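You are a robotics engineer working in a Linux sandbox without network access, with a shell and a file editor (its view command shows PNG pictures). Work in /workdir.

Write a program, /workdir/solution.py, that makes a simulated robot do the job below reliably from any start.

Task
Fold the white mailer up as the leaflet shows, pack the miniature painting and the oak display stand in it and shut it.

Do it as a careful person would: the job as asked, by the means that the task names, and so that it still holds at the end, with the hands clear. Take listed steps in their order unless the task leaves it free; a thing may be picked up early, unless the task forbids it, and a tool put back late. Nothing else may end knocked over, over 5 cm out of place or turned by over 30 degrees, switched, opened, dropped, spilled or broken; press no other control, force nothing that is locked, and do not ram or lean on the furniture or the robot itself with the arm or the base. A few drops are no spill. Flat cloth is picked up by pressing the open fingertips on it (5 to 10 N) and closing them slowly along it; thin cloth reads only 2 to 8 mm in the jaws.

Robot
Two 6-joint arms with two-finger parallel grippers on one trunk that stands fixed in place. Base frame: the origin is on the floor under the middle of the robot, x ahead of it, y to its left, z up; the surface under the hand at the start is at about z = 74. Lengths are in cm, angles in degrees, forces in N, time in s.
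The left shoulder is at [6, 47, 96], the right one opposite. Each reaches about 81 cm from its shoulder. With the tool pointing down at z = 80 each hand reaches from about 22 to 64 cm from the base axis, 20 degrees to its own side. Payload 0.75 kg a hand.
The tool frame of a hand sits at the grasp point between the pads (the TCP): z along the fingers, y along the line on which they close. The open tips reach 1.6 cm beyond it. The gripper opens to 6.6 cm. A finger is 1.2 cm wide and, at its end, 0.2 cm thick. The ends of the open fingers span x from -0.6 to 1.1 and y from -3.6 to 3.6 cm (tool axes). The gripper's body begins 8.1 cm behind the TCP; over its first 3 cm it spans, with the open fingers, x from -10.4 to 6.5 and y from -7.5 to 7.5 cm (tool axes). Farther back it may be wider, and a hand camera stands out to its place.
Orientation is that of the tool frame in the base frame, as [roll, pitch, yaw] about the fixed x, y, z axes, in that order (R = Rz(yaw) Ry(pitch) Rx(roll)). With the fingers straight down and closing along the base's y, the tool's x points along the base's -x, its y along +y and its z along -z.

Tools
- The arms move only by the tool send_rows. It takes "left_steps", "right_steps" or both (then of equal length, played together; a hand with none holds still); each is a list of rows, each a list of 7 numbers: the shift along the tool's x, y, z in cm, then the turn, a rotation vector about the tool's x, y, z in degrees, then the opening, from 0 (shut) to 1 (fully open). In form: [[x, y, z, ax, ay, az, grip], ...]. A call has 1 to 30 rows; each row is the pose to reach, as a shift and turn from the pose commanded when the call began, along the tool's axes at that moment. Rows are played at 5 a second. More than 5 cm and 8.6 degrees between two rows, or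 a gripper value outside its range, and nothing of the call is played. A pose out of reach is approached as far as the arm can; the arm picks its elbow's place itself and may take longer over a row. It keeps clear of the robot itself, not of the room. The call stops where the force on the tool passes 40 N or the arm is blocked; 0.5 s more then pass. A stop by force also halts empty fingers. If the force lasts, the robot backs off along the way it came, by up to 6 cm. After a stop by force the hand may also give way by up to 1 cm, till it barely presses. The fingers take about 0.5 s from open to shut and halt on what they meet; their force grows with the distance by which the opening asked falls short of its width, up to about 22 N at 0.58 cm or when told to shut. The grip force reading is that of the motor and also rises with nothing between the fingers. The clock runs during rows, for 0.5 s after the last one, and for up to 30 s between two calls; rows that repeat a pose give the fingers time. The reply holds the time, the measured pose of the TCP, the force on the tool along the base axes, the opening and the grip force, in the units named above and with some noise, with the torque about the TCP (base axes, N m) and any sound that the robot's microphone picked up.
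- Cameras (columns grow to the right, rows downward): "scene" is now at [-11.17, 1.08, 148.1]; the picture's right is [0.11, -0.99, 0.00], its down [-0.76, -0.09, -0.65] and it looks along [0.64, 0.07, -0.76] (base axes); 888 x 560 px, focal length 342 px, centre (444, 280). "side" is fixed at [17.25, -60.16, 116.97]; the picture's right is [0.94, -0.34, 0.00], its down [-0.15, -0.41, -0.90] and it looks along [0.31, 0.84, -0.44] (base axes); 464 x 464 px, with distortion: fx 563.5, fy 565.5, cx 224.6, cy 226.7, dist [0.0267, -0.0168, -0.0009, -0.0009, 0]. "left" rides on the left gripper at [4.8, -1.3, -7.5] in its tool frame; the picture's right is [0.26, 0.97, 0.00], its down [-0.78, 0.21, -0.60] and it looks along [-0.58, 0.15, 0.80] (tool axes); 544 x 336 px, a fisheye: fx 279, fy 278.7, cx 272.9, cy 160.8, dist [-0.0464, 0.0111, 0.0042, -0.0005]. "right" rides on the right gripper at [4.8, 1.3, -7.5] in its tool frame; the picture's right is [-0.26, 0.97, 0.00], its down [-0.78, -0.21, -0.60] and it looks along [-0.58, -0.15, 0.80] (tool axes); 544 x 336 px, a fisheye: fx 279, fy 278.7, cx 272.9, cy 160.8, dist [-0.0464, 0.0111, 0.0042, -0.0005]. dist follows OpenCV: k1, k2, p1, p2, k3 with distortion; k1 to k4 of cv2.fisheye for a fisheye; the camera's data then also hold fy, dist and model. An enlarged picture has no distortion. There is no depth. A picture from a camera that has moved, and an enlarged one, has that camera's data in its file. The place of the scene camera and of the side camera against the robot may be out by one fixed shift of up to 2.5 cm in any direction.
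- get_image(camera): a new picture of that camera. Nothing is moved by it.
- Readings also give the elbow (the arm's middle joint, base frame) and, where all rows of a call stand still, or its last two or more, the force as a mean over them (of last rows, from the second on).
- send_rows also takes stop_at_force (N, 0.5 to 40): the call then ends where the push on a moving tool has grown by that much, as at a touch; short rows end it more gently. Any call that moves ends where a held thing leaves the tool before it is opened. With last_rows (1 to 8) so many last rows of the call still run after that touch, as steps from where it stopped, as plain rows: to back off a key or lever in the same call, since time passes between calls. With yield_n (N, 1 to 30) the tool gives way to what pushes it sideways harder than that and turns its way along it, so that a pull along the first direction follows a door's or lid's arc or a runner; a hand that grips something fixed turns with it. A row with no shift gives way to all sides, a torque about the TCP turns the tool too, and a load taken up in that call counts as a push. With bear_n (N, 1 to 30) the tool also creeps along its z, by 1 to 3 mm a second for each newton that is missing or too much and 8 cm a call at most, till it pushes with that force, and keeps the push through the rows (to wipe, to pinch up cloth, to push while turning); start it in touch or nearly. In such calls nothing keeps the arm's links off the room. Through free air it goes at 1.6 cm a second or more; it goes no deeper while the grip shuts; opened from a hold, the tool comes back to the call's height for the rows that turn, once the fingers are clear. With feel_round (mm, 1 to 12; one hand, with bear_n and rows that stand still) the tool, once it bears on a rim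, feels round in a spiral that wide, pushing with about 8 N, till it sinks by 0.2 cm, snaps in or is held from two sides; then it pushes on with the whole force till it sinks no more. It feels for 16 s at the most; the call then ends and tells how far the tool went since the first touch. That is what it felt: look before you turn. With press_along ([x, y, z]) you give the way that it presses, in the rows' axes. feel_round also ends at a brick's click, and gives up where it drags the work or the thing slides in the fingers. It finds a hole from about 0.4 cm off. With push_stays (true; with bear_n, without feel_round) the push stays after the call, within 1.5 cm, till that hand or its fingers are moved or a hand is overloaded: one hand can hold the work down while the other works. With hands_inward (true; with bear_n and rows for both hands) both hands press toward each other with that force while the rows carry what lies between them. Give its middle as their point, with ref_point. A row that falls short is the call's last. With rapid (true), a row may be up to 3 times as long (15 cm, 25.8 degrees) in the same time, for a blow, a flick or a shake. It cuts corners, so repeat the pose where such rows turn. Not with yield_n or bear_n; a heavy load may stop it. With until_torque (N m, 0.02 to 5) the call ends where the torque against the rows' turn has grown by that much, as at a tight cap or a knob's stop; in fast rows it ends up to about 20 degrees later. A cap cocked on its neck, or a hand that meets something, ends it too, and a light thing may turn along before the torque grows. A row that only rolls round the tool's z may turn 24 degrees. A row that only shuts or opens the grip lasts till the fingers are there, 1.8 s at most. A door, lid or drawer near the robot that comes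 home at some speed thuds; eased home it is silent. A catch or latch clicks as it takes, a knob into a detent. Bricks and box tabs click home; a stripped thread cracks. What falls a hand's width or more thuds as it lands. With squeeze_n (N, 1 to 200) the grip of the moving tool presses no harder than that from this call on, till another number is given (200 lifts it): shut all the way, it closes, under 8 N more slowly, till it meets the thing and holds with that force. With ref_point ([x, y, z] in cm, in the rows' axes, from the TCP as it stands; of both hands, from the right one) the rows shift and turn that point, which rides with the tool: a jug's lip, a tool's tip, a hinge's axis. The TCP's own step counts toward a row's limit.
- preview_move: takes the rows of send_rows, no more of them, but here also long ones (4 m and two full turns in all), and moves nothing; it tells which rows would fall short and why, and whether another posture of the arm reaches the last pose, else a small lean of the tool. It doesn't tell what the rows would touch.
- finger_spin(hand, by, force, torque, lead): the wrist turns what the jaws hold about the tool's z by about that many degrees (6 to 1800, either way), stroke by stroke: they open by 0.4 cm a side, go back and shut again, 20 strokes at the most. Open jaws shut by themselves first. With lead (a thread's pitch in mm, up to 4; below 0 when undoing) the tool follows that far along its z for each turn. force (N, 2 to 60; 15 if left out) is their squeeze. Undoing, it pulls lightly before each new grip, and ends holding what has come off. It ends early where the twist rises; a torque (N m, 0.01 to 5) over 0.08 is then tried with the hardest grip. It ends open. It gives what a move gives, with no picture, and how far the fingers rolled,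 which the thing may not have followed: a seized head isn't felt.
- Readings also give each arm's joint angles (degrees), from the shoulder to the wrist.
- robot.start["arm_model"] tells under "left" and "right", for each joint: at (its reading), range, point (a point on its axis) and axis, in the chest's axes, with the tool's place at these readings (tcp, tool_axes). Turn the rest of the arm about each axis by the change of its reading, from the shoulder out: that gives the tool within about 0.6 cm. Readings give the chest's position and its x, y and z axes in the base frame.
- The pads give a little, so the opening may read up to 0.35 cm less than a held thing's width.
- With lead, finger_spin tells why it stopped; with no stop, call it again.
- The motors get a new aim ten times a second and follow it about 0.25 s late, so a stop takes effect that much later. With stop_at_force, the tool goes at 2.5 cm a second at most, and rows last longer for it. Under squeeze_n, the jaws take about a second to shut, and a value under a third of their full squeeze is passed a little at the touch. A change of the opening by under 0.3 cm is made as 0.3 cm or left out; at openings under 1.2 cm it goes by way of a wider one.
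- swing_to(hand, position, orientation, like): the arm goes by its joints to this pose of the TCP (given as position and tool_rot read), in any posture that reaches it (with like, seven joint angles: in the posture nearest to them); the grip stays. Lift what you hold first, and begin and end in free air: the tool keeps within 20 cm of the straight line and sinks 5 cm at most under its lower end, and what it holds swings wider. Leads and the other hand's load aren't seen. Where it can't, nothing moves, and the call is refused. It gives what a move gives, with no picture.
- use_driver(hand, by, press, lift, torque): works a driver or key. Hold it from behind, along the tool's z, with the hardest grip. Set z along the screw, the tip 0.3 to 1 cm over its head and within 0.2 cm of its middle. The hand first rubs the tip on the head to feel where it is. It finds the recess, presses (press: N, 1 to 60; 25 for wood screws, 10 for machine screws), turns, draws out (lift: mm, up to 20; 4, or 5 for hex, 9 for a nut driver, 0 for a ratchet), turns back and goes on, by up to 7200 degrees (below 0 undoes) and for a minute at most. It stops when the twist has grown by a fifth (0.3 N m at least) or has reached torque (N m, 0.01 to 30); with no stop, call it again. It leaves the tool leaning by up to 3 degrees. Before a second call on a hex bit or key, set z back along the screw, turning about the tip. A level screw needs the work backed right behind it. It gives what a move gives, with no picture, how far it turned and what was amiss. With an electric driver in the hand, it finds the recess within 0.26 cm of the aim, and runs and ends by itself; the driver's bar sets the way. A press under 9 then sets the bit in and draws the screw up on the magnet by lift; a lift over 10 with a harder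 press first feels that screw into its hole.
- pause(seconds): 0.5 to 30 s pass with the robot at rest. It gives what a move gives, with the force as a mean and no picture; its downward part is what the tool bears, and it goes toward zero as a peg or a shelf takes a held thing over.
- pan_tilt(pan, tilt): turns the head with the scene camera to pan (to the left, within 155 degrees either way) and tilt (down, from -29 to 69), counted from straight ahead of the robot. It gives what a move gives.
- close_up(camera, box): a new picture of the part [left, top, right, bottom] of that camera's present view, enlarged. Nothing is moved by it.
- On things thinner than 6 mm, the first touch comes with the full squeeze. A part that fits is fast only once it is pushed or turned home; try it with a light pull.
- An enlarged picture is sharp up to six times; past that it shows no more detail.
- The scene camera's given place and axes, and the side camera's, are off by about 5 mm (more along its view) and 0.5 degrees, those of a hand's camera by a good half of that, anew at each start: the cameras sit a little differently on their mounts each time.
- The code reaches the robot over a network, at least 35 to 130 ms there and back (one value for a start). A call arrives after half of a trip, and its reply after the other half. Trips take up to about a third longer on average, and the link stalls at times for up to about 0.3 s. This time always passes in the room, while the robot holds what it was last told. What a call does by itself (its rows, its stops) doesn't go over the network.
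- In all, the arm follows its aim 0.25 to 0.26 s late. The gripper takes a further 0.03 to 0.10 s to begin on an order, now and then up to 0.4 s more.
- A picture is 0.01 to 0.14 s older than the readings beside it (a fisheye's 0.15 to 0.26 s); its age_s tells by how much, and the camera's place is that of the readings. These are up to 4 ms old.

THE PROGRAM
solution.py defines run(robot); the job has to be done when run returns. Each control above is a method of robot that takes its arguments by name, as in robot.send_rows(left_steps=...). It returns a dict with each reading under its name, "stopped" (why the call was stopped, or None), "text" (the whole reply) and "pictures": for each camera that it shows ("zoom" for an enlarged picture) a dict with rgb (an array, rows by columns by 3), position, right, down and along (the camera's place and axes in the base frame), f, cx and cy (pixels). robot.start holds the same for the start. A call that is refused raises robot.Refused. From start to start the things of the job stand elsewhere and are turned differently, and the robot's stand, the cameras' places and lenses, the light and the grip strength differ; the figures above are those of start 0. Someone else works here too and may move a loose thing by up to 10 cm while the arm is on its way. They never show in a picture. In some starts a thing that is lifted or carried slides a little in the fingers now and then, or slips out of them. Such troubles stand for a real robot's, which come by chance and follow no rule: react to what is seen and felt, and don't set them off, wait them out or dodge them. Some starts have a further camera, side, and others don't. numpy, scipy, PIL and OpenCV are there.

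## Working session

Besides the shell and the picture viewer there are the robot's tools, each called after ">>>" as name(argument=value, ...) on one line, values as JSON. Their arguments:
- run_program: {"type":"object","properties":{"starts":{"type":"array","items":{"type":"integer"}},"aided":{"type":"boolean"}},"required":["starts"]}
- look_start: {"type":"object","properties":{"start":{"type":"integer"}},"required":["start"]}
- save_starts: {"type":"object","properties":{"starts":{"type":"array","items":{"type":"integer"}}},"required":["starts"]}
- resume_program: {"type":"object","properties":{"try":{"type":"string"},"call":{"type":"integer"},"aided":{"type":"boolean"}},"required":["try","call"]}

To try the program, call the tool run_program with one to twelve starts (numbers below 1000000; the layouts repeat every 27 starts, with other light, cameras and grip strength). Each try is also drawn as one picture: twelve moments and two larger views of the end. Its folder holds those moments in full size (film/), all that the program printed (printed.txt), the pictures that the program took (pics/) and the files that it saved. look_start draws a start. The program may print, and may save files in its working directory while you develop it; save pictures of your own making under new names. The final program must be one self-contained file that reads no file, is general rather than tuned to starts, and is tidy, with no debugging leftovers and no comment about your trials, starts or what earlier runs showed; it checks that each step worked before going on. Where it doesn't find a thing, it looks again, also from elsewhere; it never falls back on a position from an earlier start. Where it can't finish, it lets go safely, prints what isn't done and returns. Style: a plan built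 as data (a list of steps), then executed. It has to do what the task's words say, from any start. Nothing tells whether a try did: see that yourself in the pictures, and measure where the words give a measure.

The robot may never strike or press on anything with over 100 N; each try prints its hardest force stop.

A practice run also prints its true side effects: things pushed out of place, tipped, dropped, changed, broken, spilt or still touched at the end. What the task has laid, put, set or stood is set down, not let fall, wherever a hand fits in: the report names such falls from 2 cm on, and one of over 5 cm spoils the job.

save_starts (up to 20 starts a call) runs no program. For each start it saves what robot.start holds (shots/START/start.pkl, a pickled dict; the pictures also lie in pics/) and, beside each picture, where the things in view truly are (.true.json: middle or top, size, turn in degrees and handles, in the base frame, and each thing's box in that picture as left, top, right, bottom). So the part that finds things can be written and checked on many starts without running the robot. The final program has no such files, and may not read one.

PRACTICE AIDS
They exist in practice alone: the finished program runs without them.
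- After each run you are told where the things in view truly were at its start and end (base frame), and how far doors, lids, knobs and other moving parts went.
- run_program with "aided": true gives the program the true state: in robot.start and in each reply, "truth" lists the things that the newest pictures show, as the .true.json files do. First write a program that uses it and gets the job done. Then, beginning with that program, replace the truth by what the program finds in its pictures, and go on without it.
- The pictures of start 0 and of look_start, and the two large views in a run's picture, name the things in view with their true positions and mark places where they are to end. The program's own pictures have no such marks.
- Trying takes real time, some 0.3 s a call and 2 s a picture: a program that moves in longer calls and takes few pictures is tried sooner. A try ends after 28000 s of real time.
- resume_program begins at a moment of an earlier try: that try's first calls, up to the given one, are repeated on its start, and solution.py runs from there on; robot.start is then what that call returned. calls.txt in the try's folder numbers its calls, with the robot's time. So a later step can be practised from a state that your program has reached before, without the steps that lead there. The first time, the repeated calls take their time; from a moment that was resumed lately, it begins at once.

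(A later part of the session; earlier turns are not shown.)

```bash
cd /workdir && cat dev/eyes.py
```

```text
# ---------------------------------------------------------------- looking
RANGE = {'front': 96, 'back': 96, 'lid': 94, 'outer': 92, 'top': 100}       # how far a crease can stand folded, if not 120


class Eyes(Rig):
    """Learns the mailer's place and the errors of arms and cameras from every picture and touch, by a Kalman filter.

    Its values are the mailer's x, y and yaw; each arm's six joint offsets and its camera's shift and turn; the scene camera's shift and turn."""
    PARTS = {'left': slice(3, 15), 'right': slice(15, 27), 'scene': slice(27, 33)}
    MIDDLE = np.array([36, 14, TABLE])

    def __init__(self, robot):
        super().__init__(robot)
        self.state, self.scene = {}, None
        self.mounts = {camera: np.zeros(6) for camera in self.PARTS}
        self.doubt = np.diag(np.square([0, 0, 0]+[0.8, 0.8, 0.8, 2.5, 0.8, 3, 0.08, 0.08, 0.1, 0.35, 0.35, 0.35]*2+[1.3, 1.3, 2, 0.6, 0.6, 0.6]))
        self.random = np.random.default_rng(0)

    @property
    def axes(self):
        return rot('z', self.state['yaw'])

    @property
    def origin(self):
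        return np.array([self.state['x'], self.state['y'], TABLE])

    def angle(self, crease):
        return self.state.get(crease, 0.)

    def disturbed(self, moved, turned):
        self.doubt += np.diag(np.square([moved, moved, turned]+([0.03]*6+[0]*6)*2+[0]*6))

    def learn(self, slope, miss, noise):
        gain = self.doubt@slope.T@np.linalg.inv(slope@self.doubt@slope.T+noise)
        change = gain@miss
        self.doubt = self.doubt-gain@slope@self.doubt
        self.state.update({k: self.state[k]+c for k, c in zip(PLACE, change)})
        for camera, part in self.PARTS.items():
            self.mounts[camera] += change[part][-6:]
        for hand, arm in self.arms.items():
            arm.offset = arm.offset+change[self.PARTS[hand]][:6]

    def touched(self, hand, height):
        """The finger that the hand is aimed by rests on something this high above the table."""
        arm = self.arms[hand]
        now = arm.now()
        finger = replace(now, at=now.tip(arm.aim.side), side=arm.aim.side)
        _, _, points, axes = chain(hand, arm.joints()+arm.offset)
        slope = np.zeros((1, len(self.doubt)))
        slope[0, self.PARTS[hand]][:6] = np.radians(np.cross(axes, finger.at-points))[:, 2]
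        self.learn(slope, np.clip([TABLE+height-finger.outline()[:, 2].min()], -0.6, 0.6), 0.07**2)

    def picture(self, camera, at=None, half=33):
        """A hand's picture, taken at rest; or the scene camera's, enlarged about a point."""
        if camera != 'scene':
            self.wait(0.5)
            return self.call('get_image', camera=camera)['pictures'][camera]
        at = self.origin+self.axes@[0, 5, 3] if at is None else at
        (u, v), wide = View(self.scene).pixels(at), half*self.scene['f']/np.linalg.norm(at-self.scene['position'])
        rows, columns = np.shape(self.scene['rgb'])[:2]
        box = np.clip([u-wide, v-0.63*wide, u+wide, v+0.63*wide], 0, [columns, rows]*2)
        return self.call('close_up', camera='scene', box=[int(k) for k in box])['pictures']['zoom']

    def view(self, camera, picture):
        """The picture as from the camera's true place, and how that place, against the mailer, depends on the filter's values."""
        slope, mount = np.zeros((6, len(self.doubt))), self.mounts[camera]
        if camera == 'scene':
            view = View(picture, self.MIDDLE, mount[:3], turn(mount[3:]))
            slope[:, self.PARTS[camera]] = np.eye(6)
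        else:
            arm = self.arms[camera]
            (p0, R0), (p, R, points, axes) = arm.read(), chain(camera, arm.joints()+arm.offset)
            view = View(picture, p0+R0@TIP, p-p0+(R-R0)@TIP+R@mount[:3], R@turn(mount[3:])@R0.T)
            slope[:, self.PARTS[camera]] = np.block([[np.radians(np.cross(axes, view.pivot-points)).T, R, 0*R], [axes.T, 0*R, R]])
        if self.state:
            slope[0, 0] = slope[1, 1] = slope[5, 2] = -1
            slope[:3, 2] = np.radians(np.cross(view.pivot-self.origin, UP))
        return view, slope

    def find_mount(self, hand):
        """Measures where the hand's camera sits, by the fingers in its picture."""
        view, arm = View(self.picture(hand)), self.arms[hand]
        p, R = arm.read()
        found = fit_fingers(view, p, R, arm.gap)
        if found.hits > 25:
            self.mounts[hand][:3] = [found.state[k] for k in CAMERA[:3]]@R
        else:
            self.doubt[self.PARTS[hand], self.PARTS[hand]][6:9, 6:9] = 0.3**2*np.eye(3)

    def look(self, camera, creases={}, picture=None):
        """Lays the mailer on a picture, and tells if it was there. creases names the angles to be measured, and how far each may be off."""
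        view, slope = self.view(camera, picture or self.picture(camera))
        noise = np.diag(np.square([0.02]*3+[0.03]*3 if camera == 'scene' else [0.07]*3+[0.18]*3))
        expected = slope@self.doubt@slope.T+noise
        spread = np.minimum(2*np.sqrt(np.diag(expected)), [1.5]*3+[4]*3)
        shape, fits = mailer_shape(view, self.state), []
        for guess in [np.zeros(6), *self.random.multivariate_normal(np.zeros(6), expected, 20 if spread[3:5].max() > 2 else 2)]:
            reaches = (2, 1.4)*bool(spread[3:5].max() > 2)+(1., 0.5, 0.25, 0.12)
            fits.append(shape.snap({**self.state, **dict(zip(CAMERA, guess))}, {**dict(zip(CAMERA, spread)), **creases}, reaches))
            if fits[-1].share > 0.55:
                break
        found = max(fits, key=lambda f: f.hits)
        if found.hits < 35 or found.share < 0.22:
            return False
        error = np.array([found.state.pop(k) for k in CAMERA])
        self.state = found.state
        self.learn(slope, error, noise+found.doubt[:6, :6])
        return True

    def confirm(self, hand, creases={}):
        """A last look before a hand touches the mailer."""
        self.disturbed(0.3, 1)
        if not (self.look(hand, creases) or self.look('scene', creases)):
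            raise Failed('the mailer is not where it was')

    def measure(self, creases):
        """Finds the mailer near where it was left, with these creases at any angle."""
        picture = self.picture('scene')
        view, state = self.view('scene', picture)[0], self.state
        still = [n for n in PANELS if not any(n in family(crease) for crease in creases)]
        state = mailer_shape(view, state, still if len(still) > 4 else PANELS).snap(state, dict(x=1., y=1., yaw=4.), (2, 1.4, 1, 0.5, 0.3)).state
        for name in creases:
            state[name] = sweep(view, state, name, np.arange(-4, RANGE.get(name.split()[-1], 120), 1.5))
        before, self.state = self.state, state
        self.disturbed(1, 4)
        loose = {name: 3 for name in ('front', 'back', 'lid') if state.get('front' if name == 'front' else 'back', 0) > 10}
        if self.look('scene', {**loose, **dict.fromkeys(creases, 5)}, picture):
            return True
        self.state = before
        return False

    def search_mailer(self, camera):
        view = self.view(camera, self.picture(camera, self.MIDDLE+[4, 0, 0], 58))[0]
        image = card_pixels(view)
        state, _ = search(view, image, mailer_faces, {**self.state, 'x': self.MIDDLE[0], 'y': self.MIDDLE[1]}, 25, np.arange(-180, 180, 5.), 0.5)
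        self.state, _ = search(view, image, mailer_faces, state, 4, state['yaw']+np.arange(-6, 7, 2))
        self.disturbed(3, 8)

    def spot(self, thing, camera, near=None):
        """Where a thing lies, or None. It is sought on the whole table, or near a state."""
        view = self.view(camera, self.picture(camera, self.MIDDLE+[4, 0, 0], 58))[0]
        state, score = search(view, thing.pixels(view), thing.faces, near or dict(x=42, y=16), 12 if near else 46, np.arange(0, 180, 10.))
        if score > 0.4:
            state, _ = search(view, thing.pixels(view), thing.faces, state, 3, state['yaw']+np.arange(-9, 10, 3), 0.15)
            return thing.shape(view).snap(state, dict(x=0.5, y=0.5, yaw=4), (0.8, 0.4, 0.25, 0.15)).state
```

```bash
cd /workdir && cat dev/hands.py
```

```text
# ---------------------------------------------------------------- moves that several steps share
HINGE, WALL = 5.65, 5.9
SPRING = 0.015                                                # N cm per degree, for each cm of a crease
CREEP = 15                                                    # seconds till a held crease has given all that it will
LENGTH = {name: np.ptp(CREASES[name], axis=0).max()+1 for name in CREASES}
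WINGS = ('left wing', 'right wing')


def rest(angle):
    """Where a crease springs back to after it was held at this angle."""
    return 0.73*(angle-25)


def span(start, end, step=6):
    return np.linspace(start, end, int(abs(end-start)/step)+2)


class Hands(Eyes):
    """Places and tool axes are given here in the mailer's frame."""

    def aim(self, at, R, gap=OPEN, side=0, push=0., bite=0.):
        return Aim(self.origin+self.axes@np.array(at, float), self.axes@R, gap, side, -push*UP, bite)

    def beside(self, aim, *shifts):
        return [aim.shifted(self.axes@np.array(shift, float)) for shift in shifts]

    def against(self, name, angle, spot, R, gap=0., side=0, off=0., force=0., **creases):
        """The aim that puts a finger on a panel's outer face, with its tip over spot, when the panel is folded to angle."""
        axes, origin = placed({**self.state, name: angle, **creases})[name]
        aim = Aim(origin+axes@[*spot, 0], self.axes@R, gap, side, force*axes[:, 2])
        points = (aim.outline()-origin)@axes
        return aim.shifted(-axes[:, 2]*(np.max(points[over(name, points), 2], initial=0)+THICK/2+off))

    def arc(self, name, keys, start, end, **more):
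        """Aims that push a panel from one angle to another. keys has, for some angles, the spot to push on and the tool's axes."""
        aims, (_, crease, out, _) = [], PANELS[name]
        for angle in span(start, end):
            at = np.interp(angle, [key[0] for key in keys], range(len(keys)))
            i = min(int(at), len(keys)-2)
            (_, a, A), (_, b, B) = keys[i:i+2]
            spot = np.array(a)+(at-i)*(np.array(b)-a)
            force = SPRING*LENGTH[name]*np.clip(min(angle-self.angle(name), angle/2), 0, None)/((spot-crease)@out)
            aims.append(self.against(name, angle, spot, blend(A, B, at-i), force=force, **more))
        return aims

    def across(self, name, spot, along, x, gap, out=0., push=0., **creases):
        """The aim that has a panel between the jaws, which point along a direction in it; out draws them back."""
        axes, origin = placed({**self.state, **creases})[name]
        R = axes@frame([*along, 0], x)
        return Aim(origin+axes@[*spot, 0]-out*R[:, 2], R, gap, 0, -push*UP, 1.5*(gap <= THICK))

    def pinch(self, hand, aim):
        self.move({hand: aim}, squeeze_n=22, hold=3)
        if not aim.gap-0.35 < self.arms[hand].gap < aim.gap+0.5 or self.arms[hand].gap < 0.12:
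            raise Failed(f'the {hand} hand did not get hold of the card')

    def rise(self, *hands, height=14.):
        aims = {hand: self.arms[hand].aim.eased() for hand in hands}
        self.move({hand: [aim, aim.shifted(max(TABLE+height-aim.at[2], 0)*UP)] for hand, aim in aims.items()}, step=3.)

    def away(self, hand):
        return Aim(np.array([36, 2-29*SIDE[hand], TABLE+19]), frame([0, 0.3*SIDE[hand], -1], [-1, -SIDE[hand], 0]))

    def aside(self, *hands):
        ways = {hand: self.away(hand) for hand in hands if np.linalg.norm(self.arms[hand].miss(self.away(hand))) > 3}
        if ways:
            self.travel(ways)

    def stow(self):
        """Clears the scene camera's view of the whole table."""
        for hand in HANDS:
            self.swing(hand, Aim(np.array([30, -42*SIDE[hand], TABLE+30]), frame(-UP, -X)))

    def withdraw(self, hand):
        """Takes a hand away from wherever it is: it lets go, backs out, rises and leaves to its side."""
        s, now = SIDE[hand], self.arms[hand].now()
        if self.state and now.at[2] < TABLE+25 and np.linalg.norm(now.at-self.away(hand).at) > 3:
            loose = replace(now, gap=min(now.gap+1.5, OPEN)*(now.gap > 0.12))
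            self.move({hand: loose}, hold=2)
            out = loose.shifted(-5*now.R[:, 2]+0.5*UP)
            high = out.shifted(max(TABLE+12-out.at[2], 0)*UP)
            clear = self.beside(high, [s*max(21-s*(high.at-self.origin)@self.axes[:, 0], 0), 0, 4])[0]
            for aim in (out, high, clear):
                if self.arms[hand].cramp(aim) < 2:
                    self.move({hand: aim})
        self.swing(hand, self.away(hand))

    def survey(self, creases=()):
        """Measures the mailer. If it isn't where it was left, it is sought with the hands out of view, and then by their cameras."""
        for camera in (None, 'scene', *HANDS):
            if camera == 'scene':
                self.stow()
            elif camera:
                self.swing(camera, self.away(camera))
            if camera:
                self.search_mailer(camera)
            if self.state and self.measure(creases):
                return
        raise Failed('the mailer cannot be found')

    def land(self, hands, at, height=THICK):
        """Sets fingers down lightly, and learns their height from the touch. at(hand, z, push) gives the aims."""
        self.move({hand: at(hand, height+1, 0) for hand in hands}, free=True)
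        self.move({hand: [at(hand, height, 0), at(hand, height, 4)] for hand in hands}, step=0.4)
        for hand in hands:
            self.touched(hand, height)

    def hold(self, hand, spot, R, push=15.):
        """Presses the mailer's floor down with shut fingers."""
        def at(_, z, push):
            return self.aim([*spot, z], R, 0, push=push)
        self.travel({hand: at(hand, 9, 0)})
        self.confirm(hand)
        self.land([hand], at)
        self.move({hand: at(hand, THICK, push)})

    def steady(self, hand):
        self.hold(hand, (SIDE[hand]*3.6, -2.2), pose(SIDE[hand], 17, -3, 180), 12)

    def box_grip(self, hand, gap, z=3.6, **more):
        return self.aim([SIDE[hand]*8.97, -2.4, z], pose(SIDE[hand], 0, -20, 90), gap, **more)

    def hold_box(self, hand):
        """Holds the mailer by a finished side wall."""
        self.travel({hand: self.box_grip(hand, 3.5, 10)})
        self.confirm(hand)
        self.move({hand: self.box_grip(hand, 3.5)}, free=True)
        self.pinch(hand, self.box_grip(hand, 1., bite=1.5))
        self.move({hand: self.box_grip(hand, 1., bite=1.5, push=8)})

    def free_box(self, hand):
        self.move({hand: [self.box_grip(hand, 1., bite=1.5), self.box_grip(hand, 3.5)]}, hold=2)
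        self.move({hand: self.box_grip(hand, 3.5, 10)})

    def press_side(self, hand, y):
        """Holds the mailer down by the top of a side wall."""
        s = SIDE[hand]

        def at(x, z, push=0.):
            return self.aim([s*x, y, z], pose(s, 45, 0, -90), 0, push=push)
        self.travel({hand: at(15, 10)})
        self.confirm(hand, {'lid': 3, 'tuck': 8, **dict.fromkeys(WINGS, 5)})
        self.move({hand: [at(11, 7.5), at(9.05, 7)]}, free=True)
        self.move({hand: [at(9.05, 6.3), at(9.05, 6.3, 12)]}, step=0.5)
        if self.arms[hand].now().at[2] < TABLE+5.6:
            raise Failed(f'the {hand} hand slid off the wall')

    def leave(self, hand):
        aim = self.arms[hand].aim.eased()
        self.move({hand: self.beside(aim, [0, 0, 0], [0, 0, 0.5], [SIDE[hand]*7, 0, 4])})

    def locked(self, side):
        return self.angle(f'{side} outer') > 80

    def place(self, station):
        """Slides the mailer to where both hands can do the next step."""
        goal = dict(zip(PLACE, station))
        for _ in range(3):
            off = np.hypot(goal['x']-self.state['x'], goal['y']-self.state['y'])/1.2+abs(goal['yaw']-self.state['yaw'])/4
            holders = [side for side in HANDS if self.locked(side)]
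            if off < 1.5 or not holders and any(self.angle(f'{side} outer') > 10 for side in HANDS):
                return
            if holders:
                self.shove(holders[-1], goal)
            else:
                self.drag(goal)
            self.aside(*HANDS)
            self.survey()

    def shove(self, hand, goal):
        self.hold_box(hand)
        self.state.update(goal)
        self.move({hand: self.box_grip(hand, 1., bite=1.5, push=3)}, step=0.8, spin=3)
        self.free_box(hand)

    def drag(self, goal):
        """Slides the blank under the shut fingers of both hands."""
        def choose(hand):
            s, standing = SIDE[hand], self.angle('front') > 20
            spots = [(s*13, -2), (s*12.5, 0), (s*12.5, -3), (s*12.5, 3), (s*11.5, 8.5), (s*11.5, -8.5)]
            spots = spots[:1 if self.angle('back') > 66 else 2 if standing else None]
            leans = [(12, 0)] if standing else product((12, 25), (0, -15, 15))
            ends = [placed(state)['floor'] for state in (self.state, goal)]
            return min(product(spots, [pose(s, *lean, 0) for lean in leans]), key=lambda way: max(
                self.arms[hand].cramp(Aim(p+R@[*way[0], 0], R@way[1])) for R, p in ends)+0.01*abs(way[0][1]))
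        ways = {hand: choose(hand) for hand in HANDS}

        def at(hand, z, push):
            return self.aim([*ways[hand][0], z], ways[hand][1], 0, push=push)
        self.travel({hand: at(hand, 8, 0) for hand in HANDS})
        self.confirm('left')
        self.land(HANDS, at)
        self.move({hand: at(hand, THICK, 7) for hand in HANDS})
        self.state.update(goal)
        self.move({hand: at(hand, THICK, 7) for hand in HANDS}, step=0.8, spin=3)
        self.move({hand: arm.aim.shifted(np.clip(arm.miss(arm.aim), -1.5, 1.5)*[1, 1, 0]) for hand, arm in self.arms.items()}, step=0.5)
        self.move({hand: at(hand, THICK, 0) for hand in HANDS})
        self.rise(*HANDS, height=8)
```

```bash
cd /workdir && cat dev/fold.py
```

```text
# ---------------------------------------------------------------- folding
class Folder(Hands):
    def begin(self):
        """Finds the mailer, and learns each arm's errors by looking at it from several sides."""
        self.stow()
        self.call('pan_tilt', pan=8, tilt=52)
        self.scene = self.call('get_image', camera='scene')['pictures']['scene']
        for hand in HANDS:
            self.find_mount(hand)
        self.survey()
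        for hand in HANDS:
            s, looks = SIDE[hand], 0
            self.swing(hand, self.away(hand))
            for ahead, forward, outward, spin in ((0, 0, 15, 0), (4, -35, 15, 50), (0, 30, 30, -50), (6, -15, 45, 0)):
                R = frame([-np.tan(np.radians(forward)), s*np.tan(np.radians(outward)), -1], rot('z', spin)@[-0.5, -s, 0])
                self.travel({hand: Aim(np.array([34+ahead, 9-s*11, TABLE+10]), R)})
                looks += self.look(hand)
            self.aside(hand)
            if looks < 2:
                raise Failed(f'the {hand} hand does not see the mailer')

    def straddle(self, hand, name, crease, out, length, x, goal):
        """Lifts a flap off the table: one finger stands just inside its crease, the other grips its edge, and the hand rolls.

        It does so again till the flap has been at the goal; once the flap stands between the jaws, it is held there."""
        arm, R, wide = self.arms[hand], frame(-UP, x), min(OPEN, length+0.8)
        side, axis, level = -int(np.sign(R[:, 1]@out)), np.cross(out, UP), -np.degrees(0.37/wide)

        def at(roll, z=THICK, gap=wide, **more):
            return self.aim(np.array([*crease, z])-0.35*out, turn(roll*axis)@R, gap, side, **more)
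        self.travel({hand: at(level, 7)})
        self.move({hand: at(level, 3)}, free=True)
        self.confirm(hand, {name: 5})
        self.land([hand], lambda _, z, push: at(3, z, push=push))
        for _ in range(5):
            angle = self.angle(name)
            grip, push = 0.2+length*cosd(angle), 11 if angle < 15 else 6
            self.move({hand: at(level, push=push)}, spin=3)
            self.move({hand: at(level, gap=grip, bite=1.5 if angle < 30 else 0.8, push=push)}, squeeze_n=10, hold=2)
            while angle >= 30 and grip > THICK and arm.squeeze < 6.5:
                grip = max(THICK, min(grip, arm.gap)-0.6)
                angle = np.degrees(np.arccos((grip-THICK)/length))
                self.move({hand: at(level, gap=grip, bite=0.8, push=push)}, hold=1)
            if arm.gap < 1:
                self.move({hand: at(goal-90, gap=THICK, bite=1.5, push=push)}, spin=3, squeeze_n=20)
                self.wait(CREEP)
                self.move({hand: at(-5, gap=THICK, bite=1.5, push=push)})
                self.move({hand: at(-5, gap=2.5, push=3)}, hold=1)
                self.state[name] = rest(goal-5)
                break
            roll = min(goal-angle, 52)
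            self.move({hand: [at((roll+level)*f, gap=grip-less, bite=1.5, push=push) for f, less in ((0.5, 0.1), (1, 0.4))]}, spin=3)
            held = arm.squeeze > 3
            self.move({hand: [replace(at(0, push=3), R=arm.aim.R), at(level, push=3)]})
            self.state[name] = 0.45*(angle+roll) if held else angle
            if not held or angle+roll > goal-8:
                break
        self.rise(hand, height=10)

    def lift_side(self, hand):
        self.straddle(hand, f'{hand} inner', (SIDE[hand]*15.92, 0), SIDE[hand]*X, 5.48, Y, 53)

    def lift_wing(self):
        self.straddle('left', 'left wing', (-8.18, 17.6), -X, 4.92, Y, 40)

    def fold_front(self):
        self.straddle('left', 'front', (4, -HINGE), -Y, WALL, -X, 138)

    def raise_back(self, angle=98):
        """One finger slides in under the lifted wing, and raises the lid and with it the back wall."""
        def fork(twist, back, up):
            return frame([1, -back, -up], rot('x', twist)@-Y)

        def under(x, z, push=0.):
            return self.aim([x, 14.6, z], fork(0, 0, 0.7), OPEN, side, push)
        keys = [(18, (-7.3, 14), fork(5, 0, 0.7)), (40, (-7.3, 13), fork(30, 0.1, 0.6)), (65, (-7.3, 12.5), fork(55, 0.15, 0.5)),
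                (100, (-7.3, 12.4), fork(80, 0.05, 0.45))]
        side, start = -int(np.sign(keys[0][2][2, 1])), self.angle('back')
        self.hold('right', (2, -1.6), pose(1, 4, -15, 90))
        self.travel({'left': under(-15, 5)})
        if start < 15:
            self.land(['left'], lambda _, z, push: under(-15, z, push), 0)
            self.track('left', [under(*at) for at in ((-15, 0.9), (-14, 0.7), (-12.3, 0.45), (-10.5, 0.35), (-8.9, 0.35), (-8.7, 1.5), (-7.3, 2.2))])
        else:
            first = self.arc('back', keys, start-10, angle, gap=OPEN, side=side)[0]
            self.move({'left': self.beside(first, [-8, 0, 1], [0, 0, 0])})
        self.move({'left': self.arc('back', keys, max(20, start-10), angle, gap=OPEN, side=side)}, step=1.)
        self.firm('left')
        self.wait(CREEP)
        self.state['back'] = rest(angle+4)
        path = self.arc('back', keys, angle, 45, gap=OPEN, side=side)
        self.move({'left': path+self.beside(path[-1], [-9, 0.5, 4])})
        self.rise(*HANDS)

    def fold_back(self, angle=143):
        """The lid is taken from the side and swung over the floor; the other hand holds the floor till the lid needs its room."""
        def grip(back, gap=THICK, out=0.):
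            lid = self.angle('lid') if gap > THICK else np.interp(back, [85, 112], [0, -7])
            return self.across('lid', (-6.8, 15.3), (cosd(33), -sind(33)), Y, gap, out, np.interp(back, [85, 105], [0, 3]), back=back, lid=lid)
        self.hold('right', (1, -1.2), pose(1, 3, -21, 90))
        start = self.angle('back')
        self.travel({'left': grip(start, 5.5, 9)})
        self.move({'left': grip(start, 5.5)}, free=True)
        self.pinch('left', grip(start))
        self.move({'left': [grip(back) for back in span(start, 112)]})
        self.move({'right': self.beside(self.arms['right'].aim.eased(), [0, 0, 0], [0.5, -2.5, 7.5], [22, -5, 11])}, step=3.)
        self.move({'left': [grip(back) for back in span(112, angle)]})
        self.wait(CREEP)
        self.move({'left': [grip(back) for back in span(angle, 83)]})
        self.state.update(back=82, lid=0)
        self.move({'left': grip(83, 5.5)}, hold=1)
        self.move({'left': grip(83, 5.5, 9)})

    def fold_ears(self, hand, angle=140):
        s = SIDE[hand]
        self.steady(OTHER[hand])
        for end, e, tools in (('back', 1, [(50, -13, -88), (43, -22, -90), (47, -28, -100)]), ('front', -1, [(42, -5, 0), (45, -7, 0), (45, -8, 0)])):
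            name, keys = f'{hand} {end} ear', [(a, (s*13., e*8.3), pose(s, *tool)) for a, tool in zip((0, 70, 140), tools)]
            if self.angle(name) > 76:
                continue
            path = self.arc(name, keys, self.angle(name)-3, angle)
            high, *near = self.beside(path[0], [s*6, e*1.5, 8], [s*4, e*1.5, 3], [0, e*1.2, 0])
            self.travel({hand: high})
            self.move({hand: near}, free=True)
            self.move({hand: path}, step=1.)
            self.firm(hand)
            self.wait(CREEP)
            self.state[name] = rest(angle)
            path = self.arc(name, keys, angle, rest(angle)-12)
            self.move({hand: path}, step=1.5)
            self.move({hand: self.beside(path[-1], [s*2, 0, 1], [s*6, 0, 7])})
        self.rise(*HANDS)

    def brace(self, hand):
        """Holds both walls upright: the fingers pull the back ear down, and the hand's camera block bears on the front wall."""
        s, start = SIDE[hand], 2.7-WALL*cosd(self.angle('front'))

        def at(y, z, tilt, gap, push=0.):
            return self.aim([s*(8.99+0.3*(gap > THICK)), y, z], pose(s, 0, -tilt, -90), gap, push=push, bite=1.5*(gap <= THICK))
        self.steady(OTHER[hand])
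        self.travel({hand: [at(start, 8, 45, 3.6), at(start, 1.8, 45, 3.6)]})
        for _ in range(1+(self.angle('back') < 80)):
            self.move({hand: [self.arms[hand].aim.eased(gap=3.6, bite=0.), at(3.9, 1.8, 45, 3.6)]}, step=0.6)
            self.pinch(hand, at(3.9, 1.8, 45, THICK))
            self.move({hand: at(3.6, 1.25, 41, THICK, 10)}, step=0.3)
        self.rise(OTHER[hand])
        self.aside(OTHER[hand])
        for push in (14, 18):
            if self.measure(['front', 'back']) and self.angle('back') > 86:
                break
            self.move({hand: replace(self.arms[hand].aim, push=-push*UP)})

    def unbrace(self, hand):
        aim = self.arms[hand].aim.eased()
        self.move({hand: [aim, aim.eased(gap=3., bite=0.)]}, hold=2)
        self.move({hand: self.beside(self.arms[hand].aim, [0, -2.3, 0.5], [0, -2.6, 8])})

    def side_path(self, hand, shapes, y):
        """Aims for a fingertip on the inner wall. A shape holds the three creases' angles, the hand's lean, the tip's distance from the inner
        crease, its push inward and down, and the room that the other finger leaves behind the outer wall (nan for shut jaws)."""
        s, aims = SIDE[hand], []
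        for i in np.arange(0, len(shapes)-0.9, 1/3):
            outer, top, inner, tilt, reach, inward, down, spare = (np.interp(i, range(len(shapes)), v) for v in np.array(shapes, float).T)
            R, creases = pose(s, tilt, np.interp(tilt, [8, 30], [-24, -10]), -90), {f'{hand} outer': outer, f'{hand} top': top}
            aim = self.against(f'{hand} inner', inner, (s*(15.92+reach), y), R, side=int(np.sign(-s*R[0, 1])), **creases)
            axes, origin = placed({**self.state, **creases})[f'{hand} outer']
            behind = np.max(aim.side*(aim.at-origin-np.array([[s*15.22, 0, -THICK/2], [s*13, 0, -THICK/2]])@axes.T)@aim.R[:, 1])
            gap = 0. if np.isnan(spare) else float(np.clip(behind+spare, 3*(outer < 89), OPEN))
            aims.append(aim.shifted(max(TABLE+0.9-aim.at[2], 0)*UP, gap=gap, push=self.axes@[-s*inward, 0, -down]))
        return aims

    def raise_side(self, hand):
        """Shut fingers under the inner wall lift the whole side against the ears."""
        s = SIDE[hand]
        shapes = [(outer, top, inner, 38, reach, inward, 0, np.nan) for outer, top, inner, reach, inward in (
            (0, 0, 18, 5., 0), (8, 6, 36, 4.4, 1), (29, 9, 42, 4., 1), (57, 10, 44, 4., 1), (88, 10, 42, 4.2, 1.5))]
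        self.travel({hand: self.beside(self.side_path(hand, shapes, -1.8)[0], [s*2, 0, 6])})
        self.look(hand, {f'{hand} inner': 5})
        path = self.side_path(hand, shapes, -1.8)
        self.move({hand: self.beside(path[0], [s*1.5, 0, 0])}, free=True)
        self.move({hand: path}, step=1.)
        self.move({hand: [self.beside(aim, [s*k/6, 0, k/5])[0] for k, aim in enumerate(path[:4:-1])]+self.beside(path[5], [s*4, 0, 1])})
        self.state.update({f'{hand} outer': 45, f'{hand} top': 1, f'{hand} inner': 24})

    def roll_side(self, hand):
        """One finger rolls the inner wall over the ears and down; the jaws then squeeze it till its tabs drop into the slots."""
        s, arm, clicks = SIDE[hand], self.arms[hand], self.clicks

        def grip(gap, z, **more):
            return self.aim([s*8.97, -1.2, z], pose(s, 0, -23, -90), gap, **more)
        path = self.side_path(hand, [(38, 1, 24, 52, 1.5, 0, 0, 1), (65, 4, 28, 42, 1.5, 1, 0, 1), (90, 5, 30, 32, 1.5, 2, 1, 1),
                                     (91, 15, 52, 26, 1.5, 7, 4, 1), (91, 45, 55, 20, 1.8, 6, 6, 0.8), (91, 72, 58, 14, 2.4, 3, 6, 0.5),
                                     (90, 88, 58, 8, 3.5, 0, 4, 0.3), (90, 92, 62, 2, 5., 0, 2, 0.2)], -1.2)
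        self.travel({hand: self.beside(path[0], [s*2, 0, 0])})
        for part in (path[:13], path[13:16], path[16:19], path[19:]):
            self.move({hand: part}, step=1., squeeze_n=12)
        for z in (1.5, 1.7, 1.9, 2.2):
            self.move({hand: grip(0.9, z, bite=1.)}, hold=3, squeeze_n=22)
            if arm.gap < 1.05:
                break
        for push in (8, 12, 16):
            self.move({hand: grip(0.9, z-0.4, bite=1., push=push)}, hold=1)
            self.wait(2)
            if self.clicks > clicks:
                break
        self.state.update({f'{hand} outer': 90, f'{hand} top': 80, f'{hand} inner': 100, f'{hand} front ear': 90, f'{hand} back ear': 90})
        self.move({hand: [arm.aim.eased(), grip(2.5, 1.5)]}, hold=1)
        wide = self.beside(grip(OPEN, 1.5), [s*0.5, -1.3, 3])[0]
        self.move({hand: [wide, *self.beside(wide.shifted(-7*wide.R[:, 2]), [s*1.5, 0, 0])]})

    def lock_side(self, hand):
        holder = OTHER[hand]
        hold, free = (self.hold_box, self.free_box) if self.locked(holder) else (self.brace, self.unbrace)
        hold(holder)
        if self.angle(f'{hand} outer') < 30:
            self.raise_side(hand)
        self.roll_side(hand)
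        free(holder)

    def fold_tuck(self, angle=110):
        """The tuck flap is only bent, not held, so that its spring will keep the lid shut."""
        def grip(tuck, gap=THICK, out=0.):
            return self.across('tuck', (5.6, 25.6), (-cosd(10), -sind(10)), Y, gap, out, tuck=tuck)
        self.hold_box('left')
        start, end = self.angle('tuck'), 0.45*angle
        self.travel({'right': grip(start, 4., 6)})
        self.move({'right': grip(start, 4.)}, free=True)
        self.pinch('right', grip(start))
        self.move({'right': [grip(tuck) for tuck in (*span(start, angle), angle, angle, *span(angle, end))]})
        self.state['tuck'] = end
        self.move({'right': grip(end, 3.)}, hold=1)
        self.move({'right': grip(end, 3., 7)})
        self.free_box('left')

    def bend_wing(self, hand, angle=120):
        s, name = SIDE[hand], f'{hand} wing'

        def grip(wing, gap=THICK, out=0.):
            return self.across(name, (s*10.9, 17.9), (-s*cosd(24), -sind(24)), -Y, gap, out, **{name: wing})
        self.press_side(OTHER[hand], -1)
        start, away = self.angle(name), self.away(hand)
        near = grip(start, 4., 6)
        high = replace(near, at=away.at+(HAND+TIP[2])*(near.R-away.R)[:, 2])
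        self.aside(hand)
        self.swing(hand, high, flipped=True)
        self.move({hand: near}, step=3., free=True)
        self.move({hand: grip(start, 4.)}, free=True)
        self.pinch(hand, grip(start))
        self.move({hand: [grip(wing) for wing in span(start, angle)]})
        self.wait(CREEP)
        self.state[name] = rest(angle)
        self.move({hand: [grip(wing) for wing in span(angle, rest(angle))]})
        self.move({hand: grip(rest(angle), 3.)}, hold=1)
        self.move({hand: [grip(rest(angle), 3., 6), high]}, step=3., spin=7.5)
        self.swing(hand, away)
        self.leave(OTHER[hand])

    def fold_wings(self, angle=160):
        """Each hand squeezes a wing onto the lid, with one fingertip on the wing and the other behind the lid."""
        def squeeze(hand, wing, off=0.):
            R, (axes, origin) = pose(SIDE[hand], 62, 0, 180), placed(self.state)['lid']
            aim = self.against(f'{hand} wing', wing, (SIDE[hand]*12.1, 17.6), R, side=-int(np.sign(R[1, 1])), off=off)
            return replace(aim, gap=float(np.clip((aim.at-origin)@axes[:, 2]+THICK/2+np.interp(wing, [100, 135], [0.8, 0]), 0, OPEN)))
        start = min(map(self.angle, WINGS))
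        self.travel({hand: squeeze(hand, start, 5) for hand in HANDS})
        self.move({hand: squeeze(hand, start, 1) for hand in HANDS}, free=True)
        for a, b in ((start, max(start, 90)), (max(start, 90), 130), (130, angle)):
            self.move({hand: [squeeze(hand, wing) for wing in span(a, b, 7)] for hand in HANDS}, step=1., squeeze_n=22)
        self.wait(CREEP)
        ways = {}
        for hand, arm in self.arms.items():
            behind = replace(arm.aim, at=arm.aim.tip(-arm.aim.side), side=-arm.aim.side, gap=OPEN-0.6)
            ways[hand] = [behind, *self.beside(replace(behind, gap=OPEN), [0, 0.6, 0], [0, 0.6, 0], [SIDE[hand]*10, 0.6, 2])]
        self.move(ways)
        self.state.update(dict.fromkeys(WINGS, rest(angle)))

    def cup(self, lid, tuck):
        """The left hand with one finger on the lid and the other on the tuck flap."""
        panels, spots = placed({**self.state, 'lid': lid, 'tuck': tuck}), {'lid': (-1.5, 19.5), 'tuck': (-1.5, 25.3)}
        ends = {name: panels[name][1]+panels[name][0]@[*spot, 0] for name, spot in spots.items()}
        for _ in range(3):
            across = unit((ends['tuck']-ends['lid'])@self.axes*[0, 1, 1])
            R = frame(cosd(58)*np.cross(X, across)+sind(58)*X, X)
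            side = int(np.sign(R[:, 1]@across))
            on_lid = self.against('lid', lid, spots['lid'], R, side=-side, tuck=tuck)
            ends = {'lid': on_lid.at, 'tuck': self.against('tuck', tuck, spots['tuck'], R, side=side, lid=lid).at}
        return replace(on_lid, gap=np.linalg.norm(ends['tuck']-ends['lid']))

    def shut(self):
        """The tuck flap is steered in behind the front wall; then its finger rolls away, and the other presses the lid home."""
        self.press_side('right', 1)
        path = [self.cup(*shape) for shape in ((12, 80), (21, 90), (30, 100), (38, 108), (45, 116), (52, 118), (58, 120), (63, 119), (67, 117), (70, 115))]
        self.travel({'left': self.beside(path[0], [-3, 5, 5])})
        for part in (path[:1], path[1:3], path[3:5], path[5:7], path[7:8], path[8:]):
            self.move({'left': part}, step=1.)
        for lid, f, gap, force in ((72, 0.45, 4.1, 2), (74, 0.85, 5., 2), (77, 1, OPEN, 2), (85, 1, OPEN, 2), (91, 1, OPEN, 3), (91, 1, OPEN, 10)):
            R = blend(self.axes.T@path[-1].R, pose(-1, 50, -8, 180), f)
            self.move({'left': self.against('lid', lid, (-1.5, 19.5), R, gap, path[-1].side, force=force)}, step=0.7)
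        self.wait(CREEP)
        self.state.update(lid=90, tuck=90)
        self.rise('left')
        self.leave('right')
```

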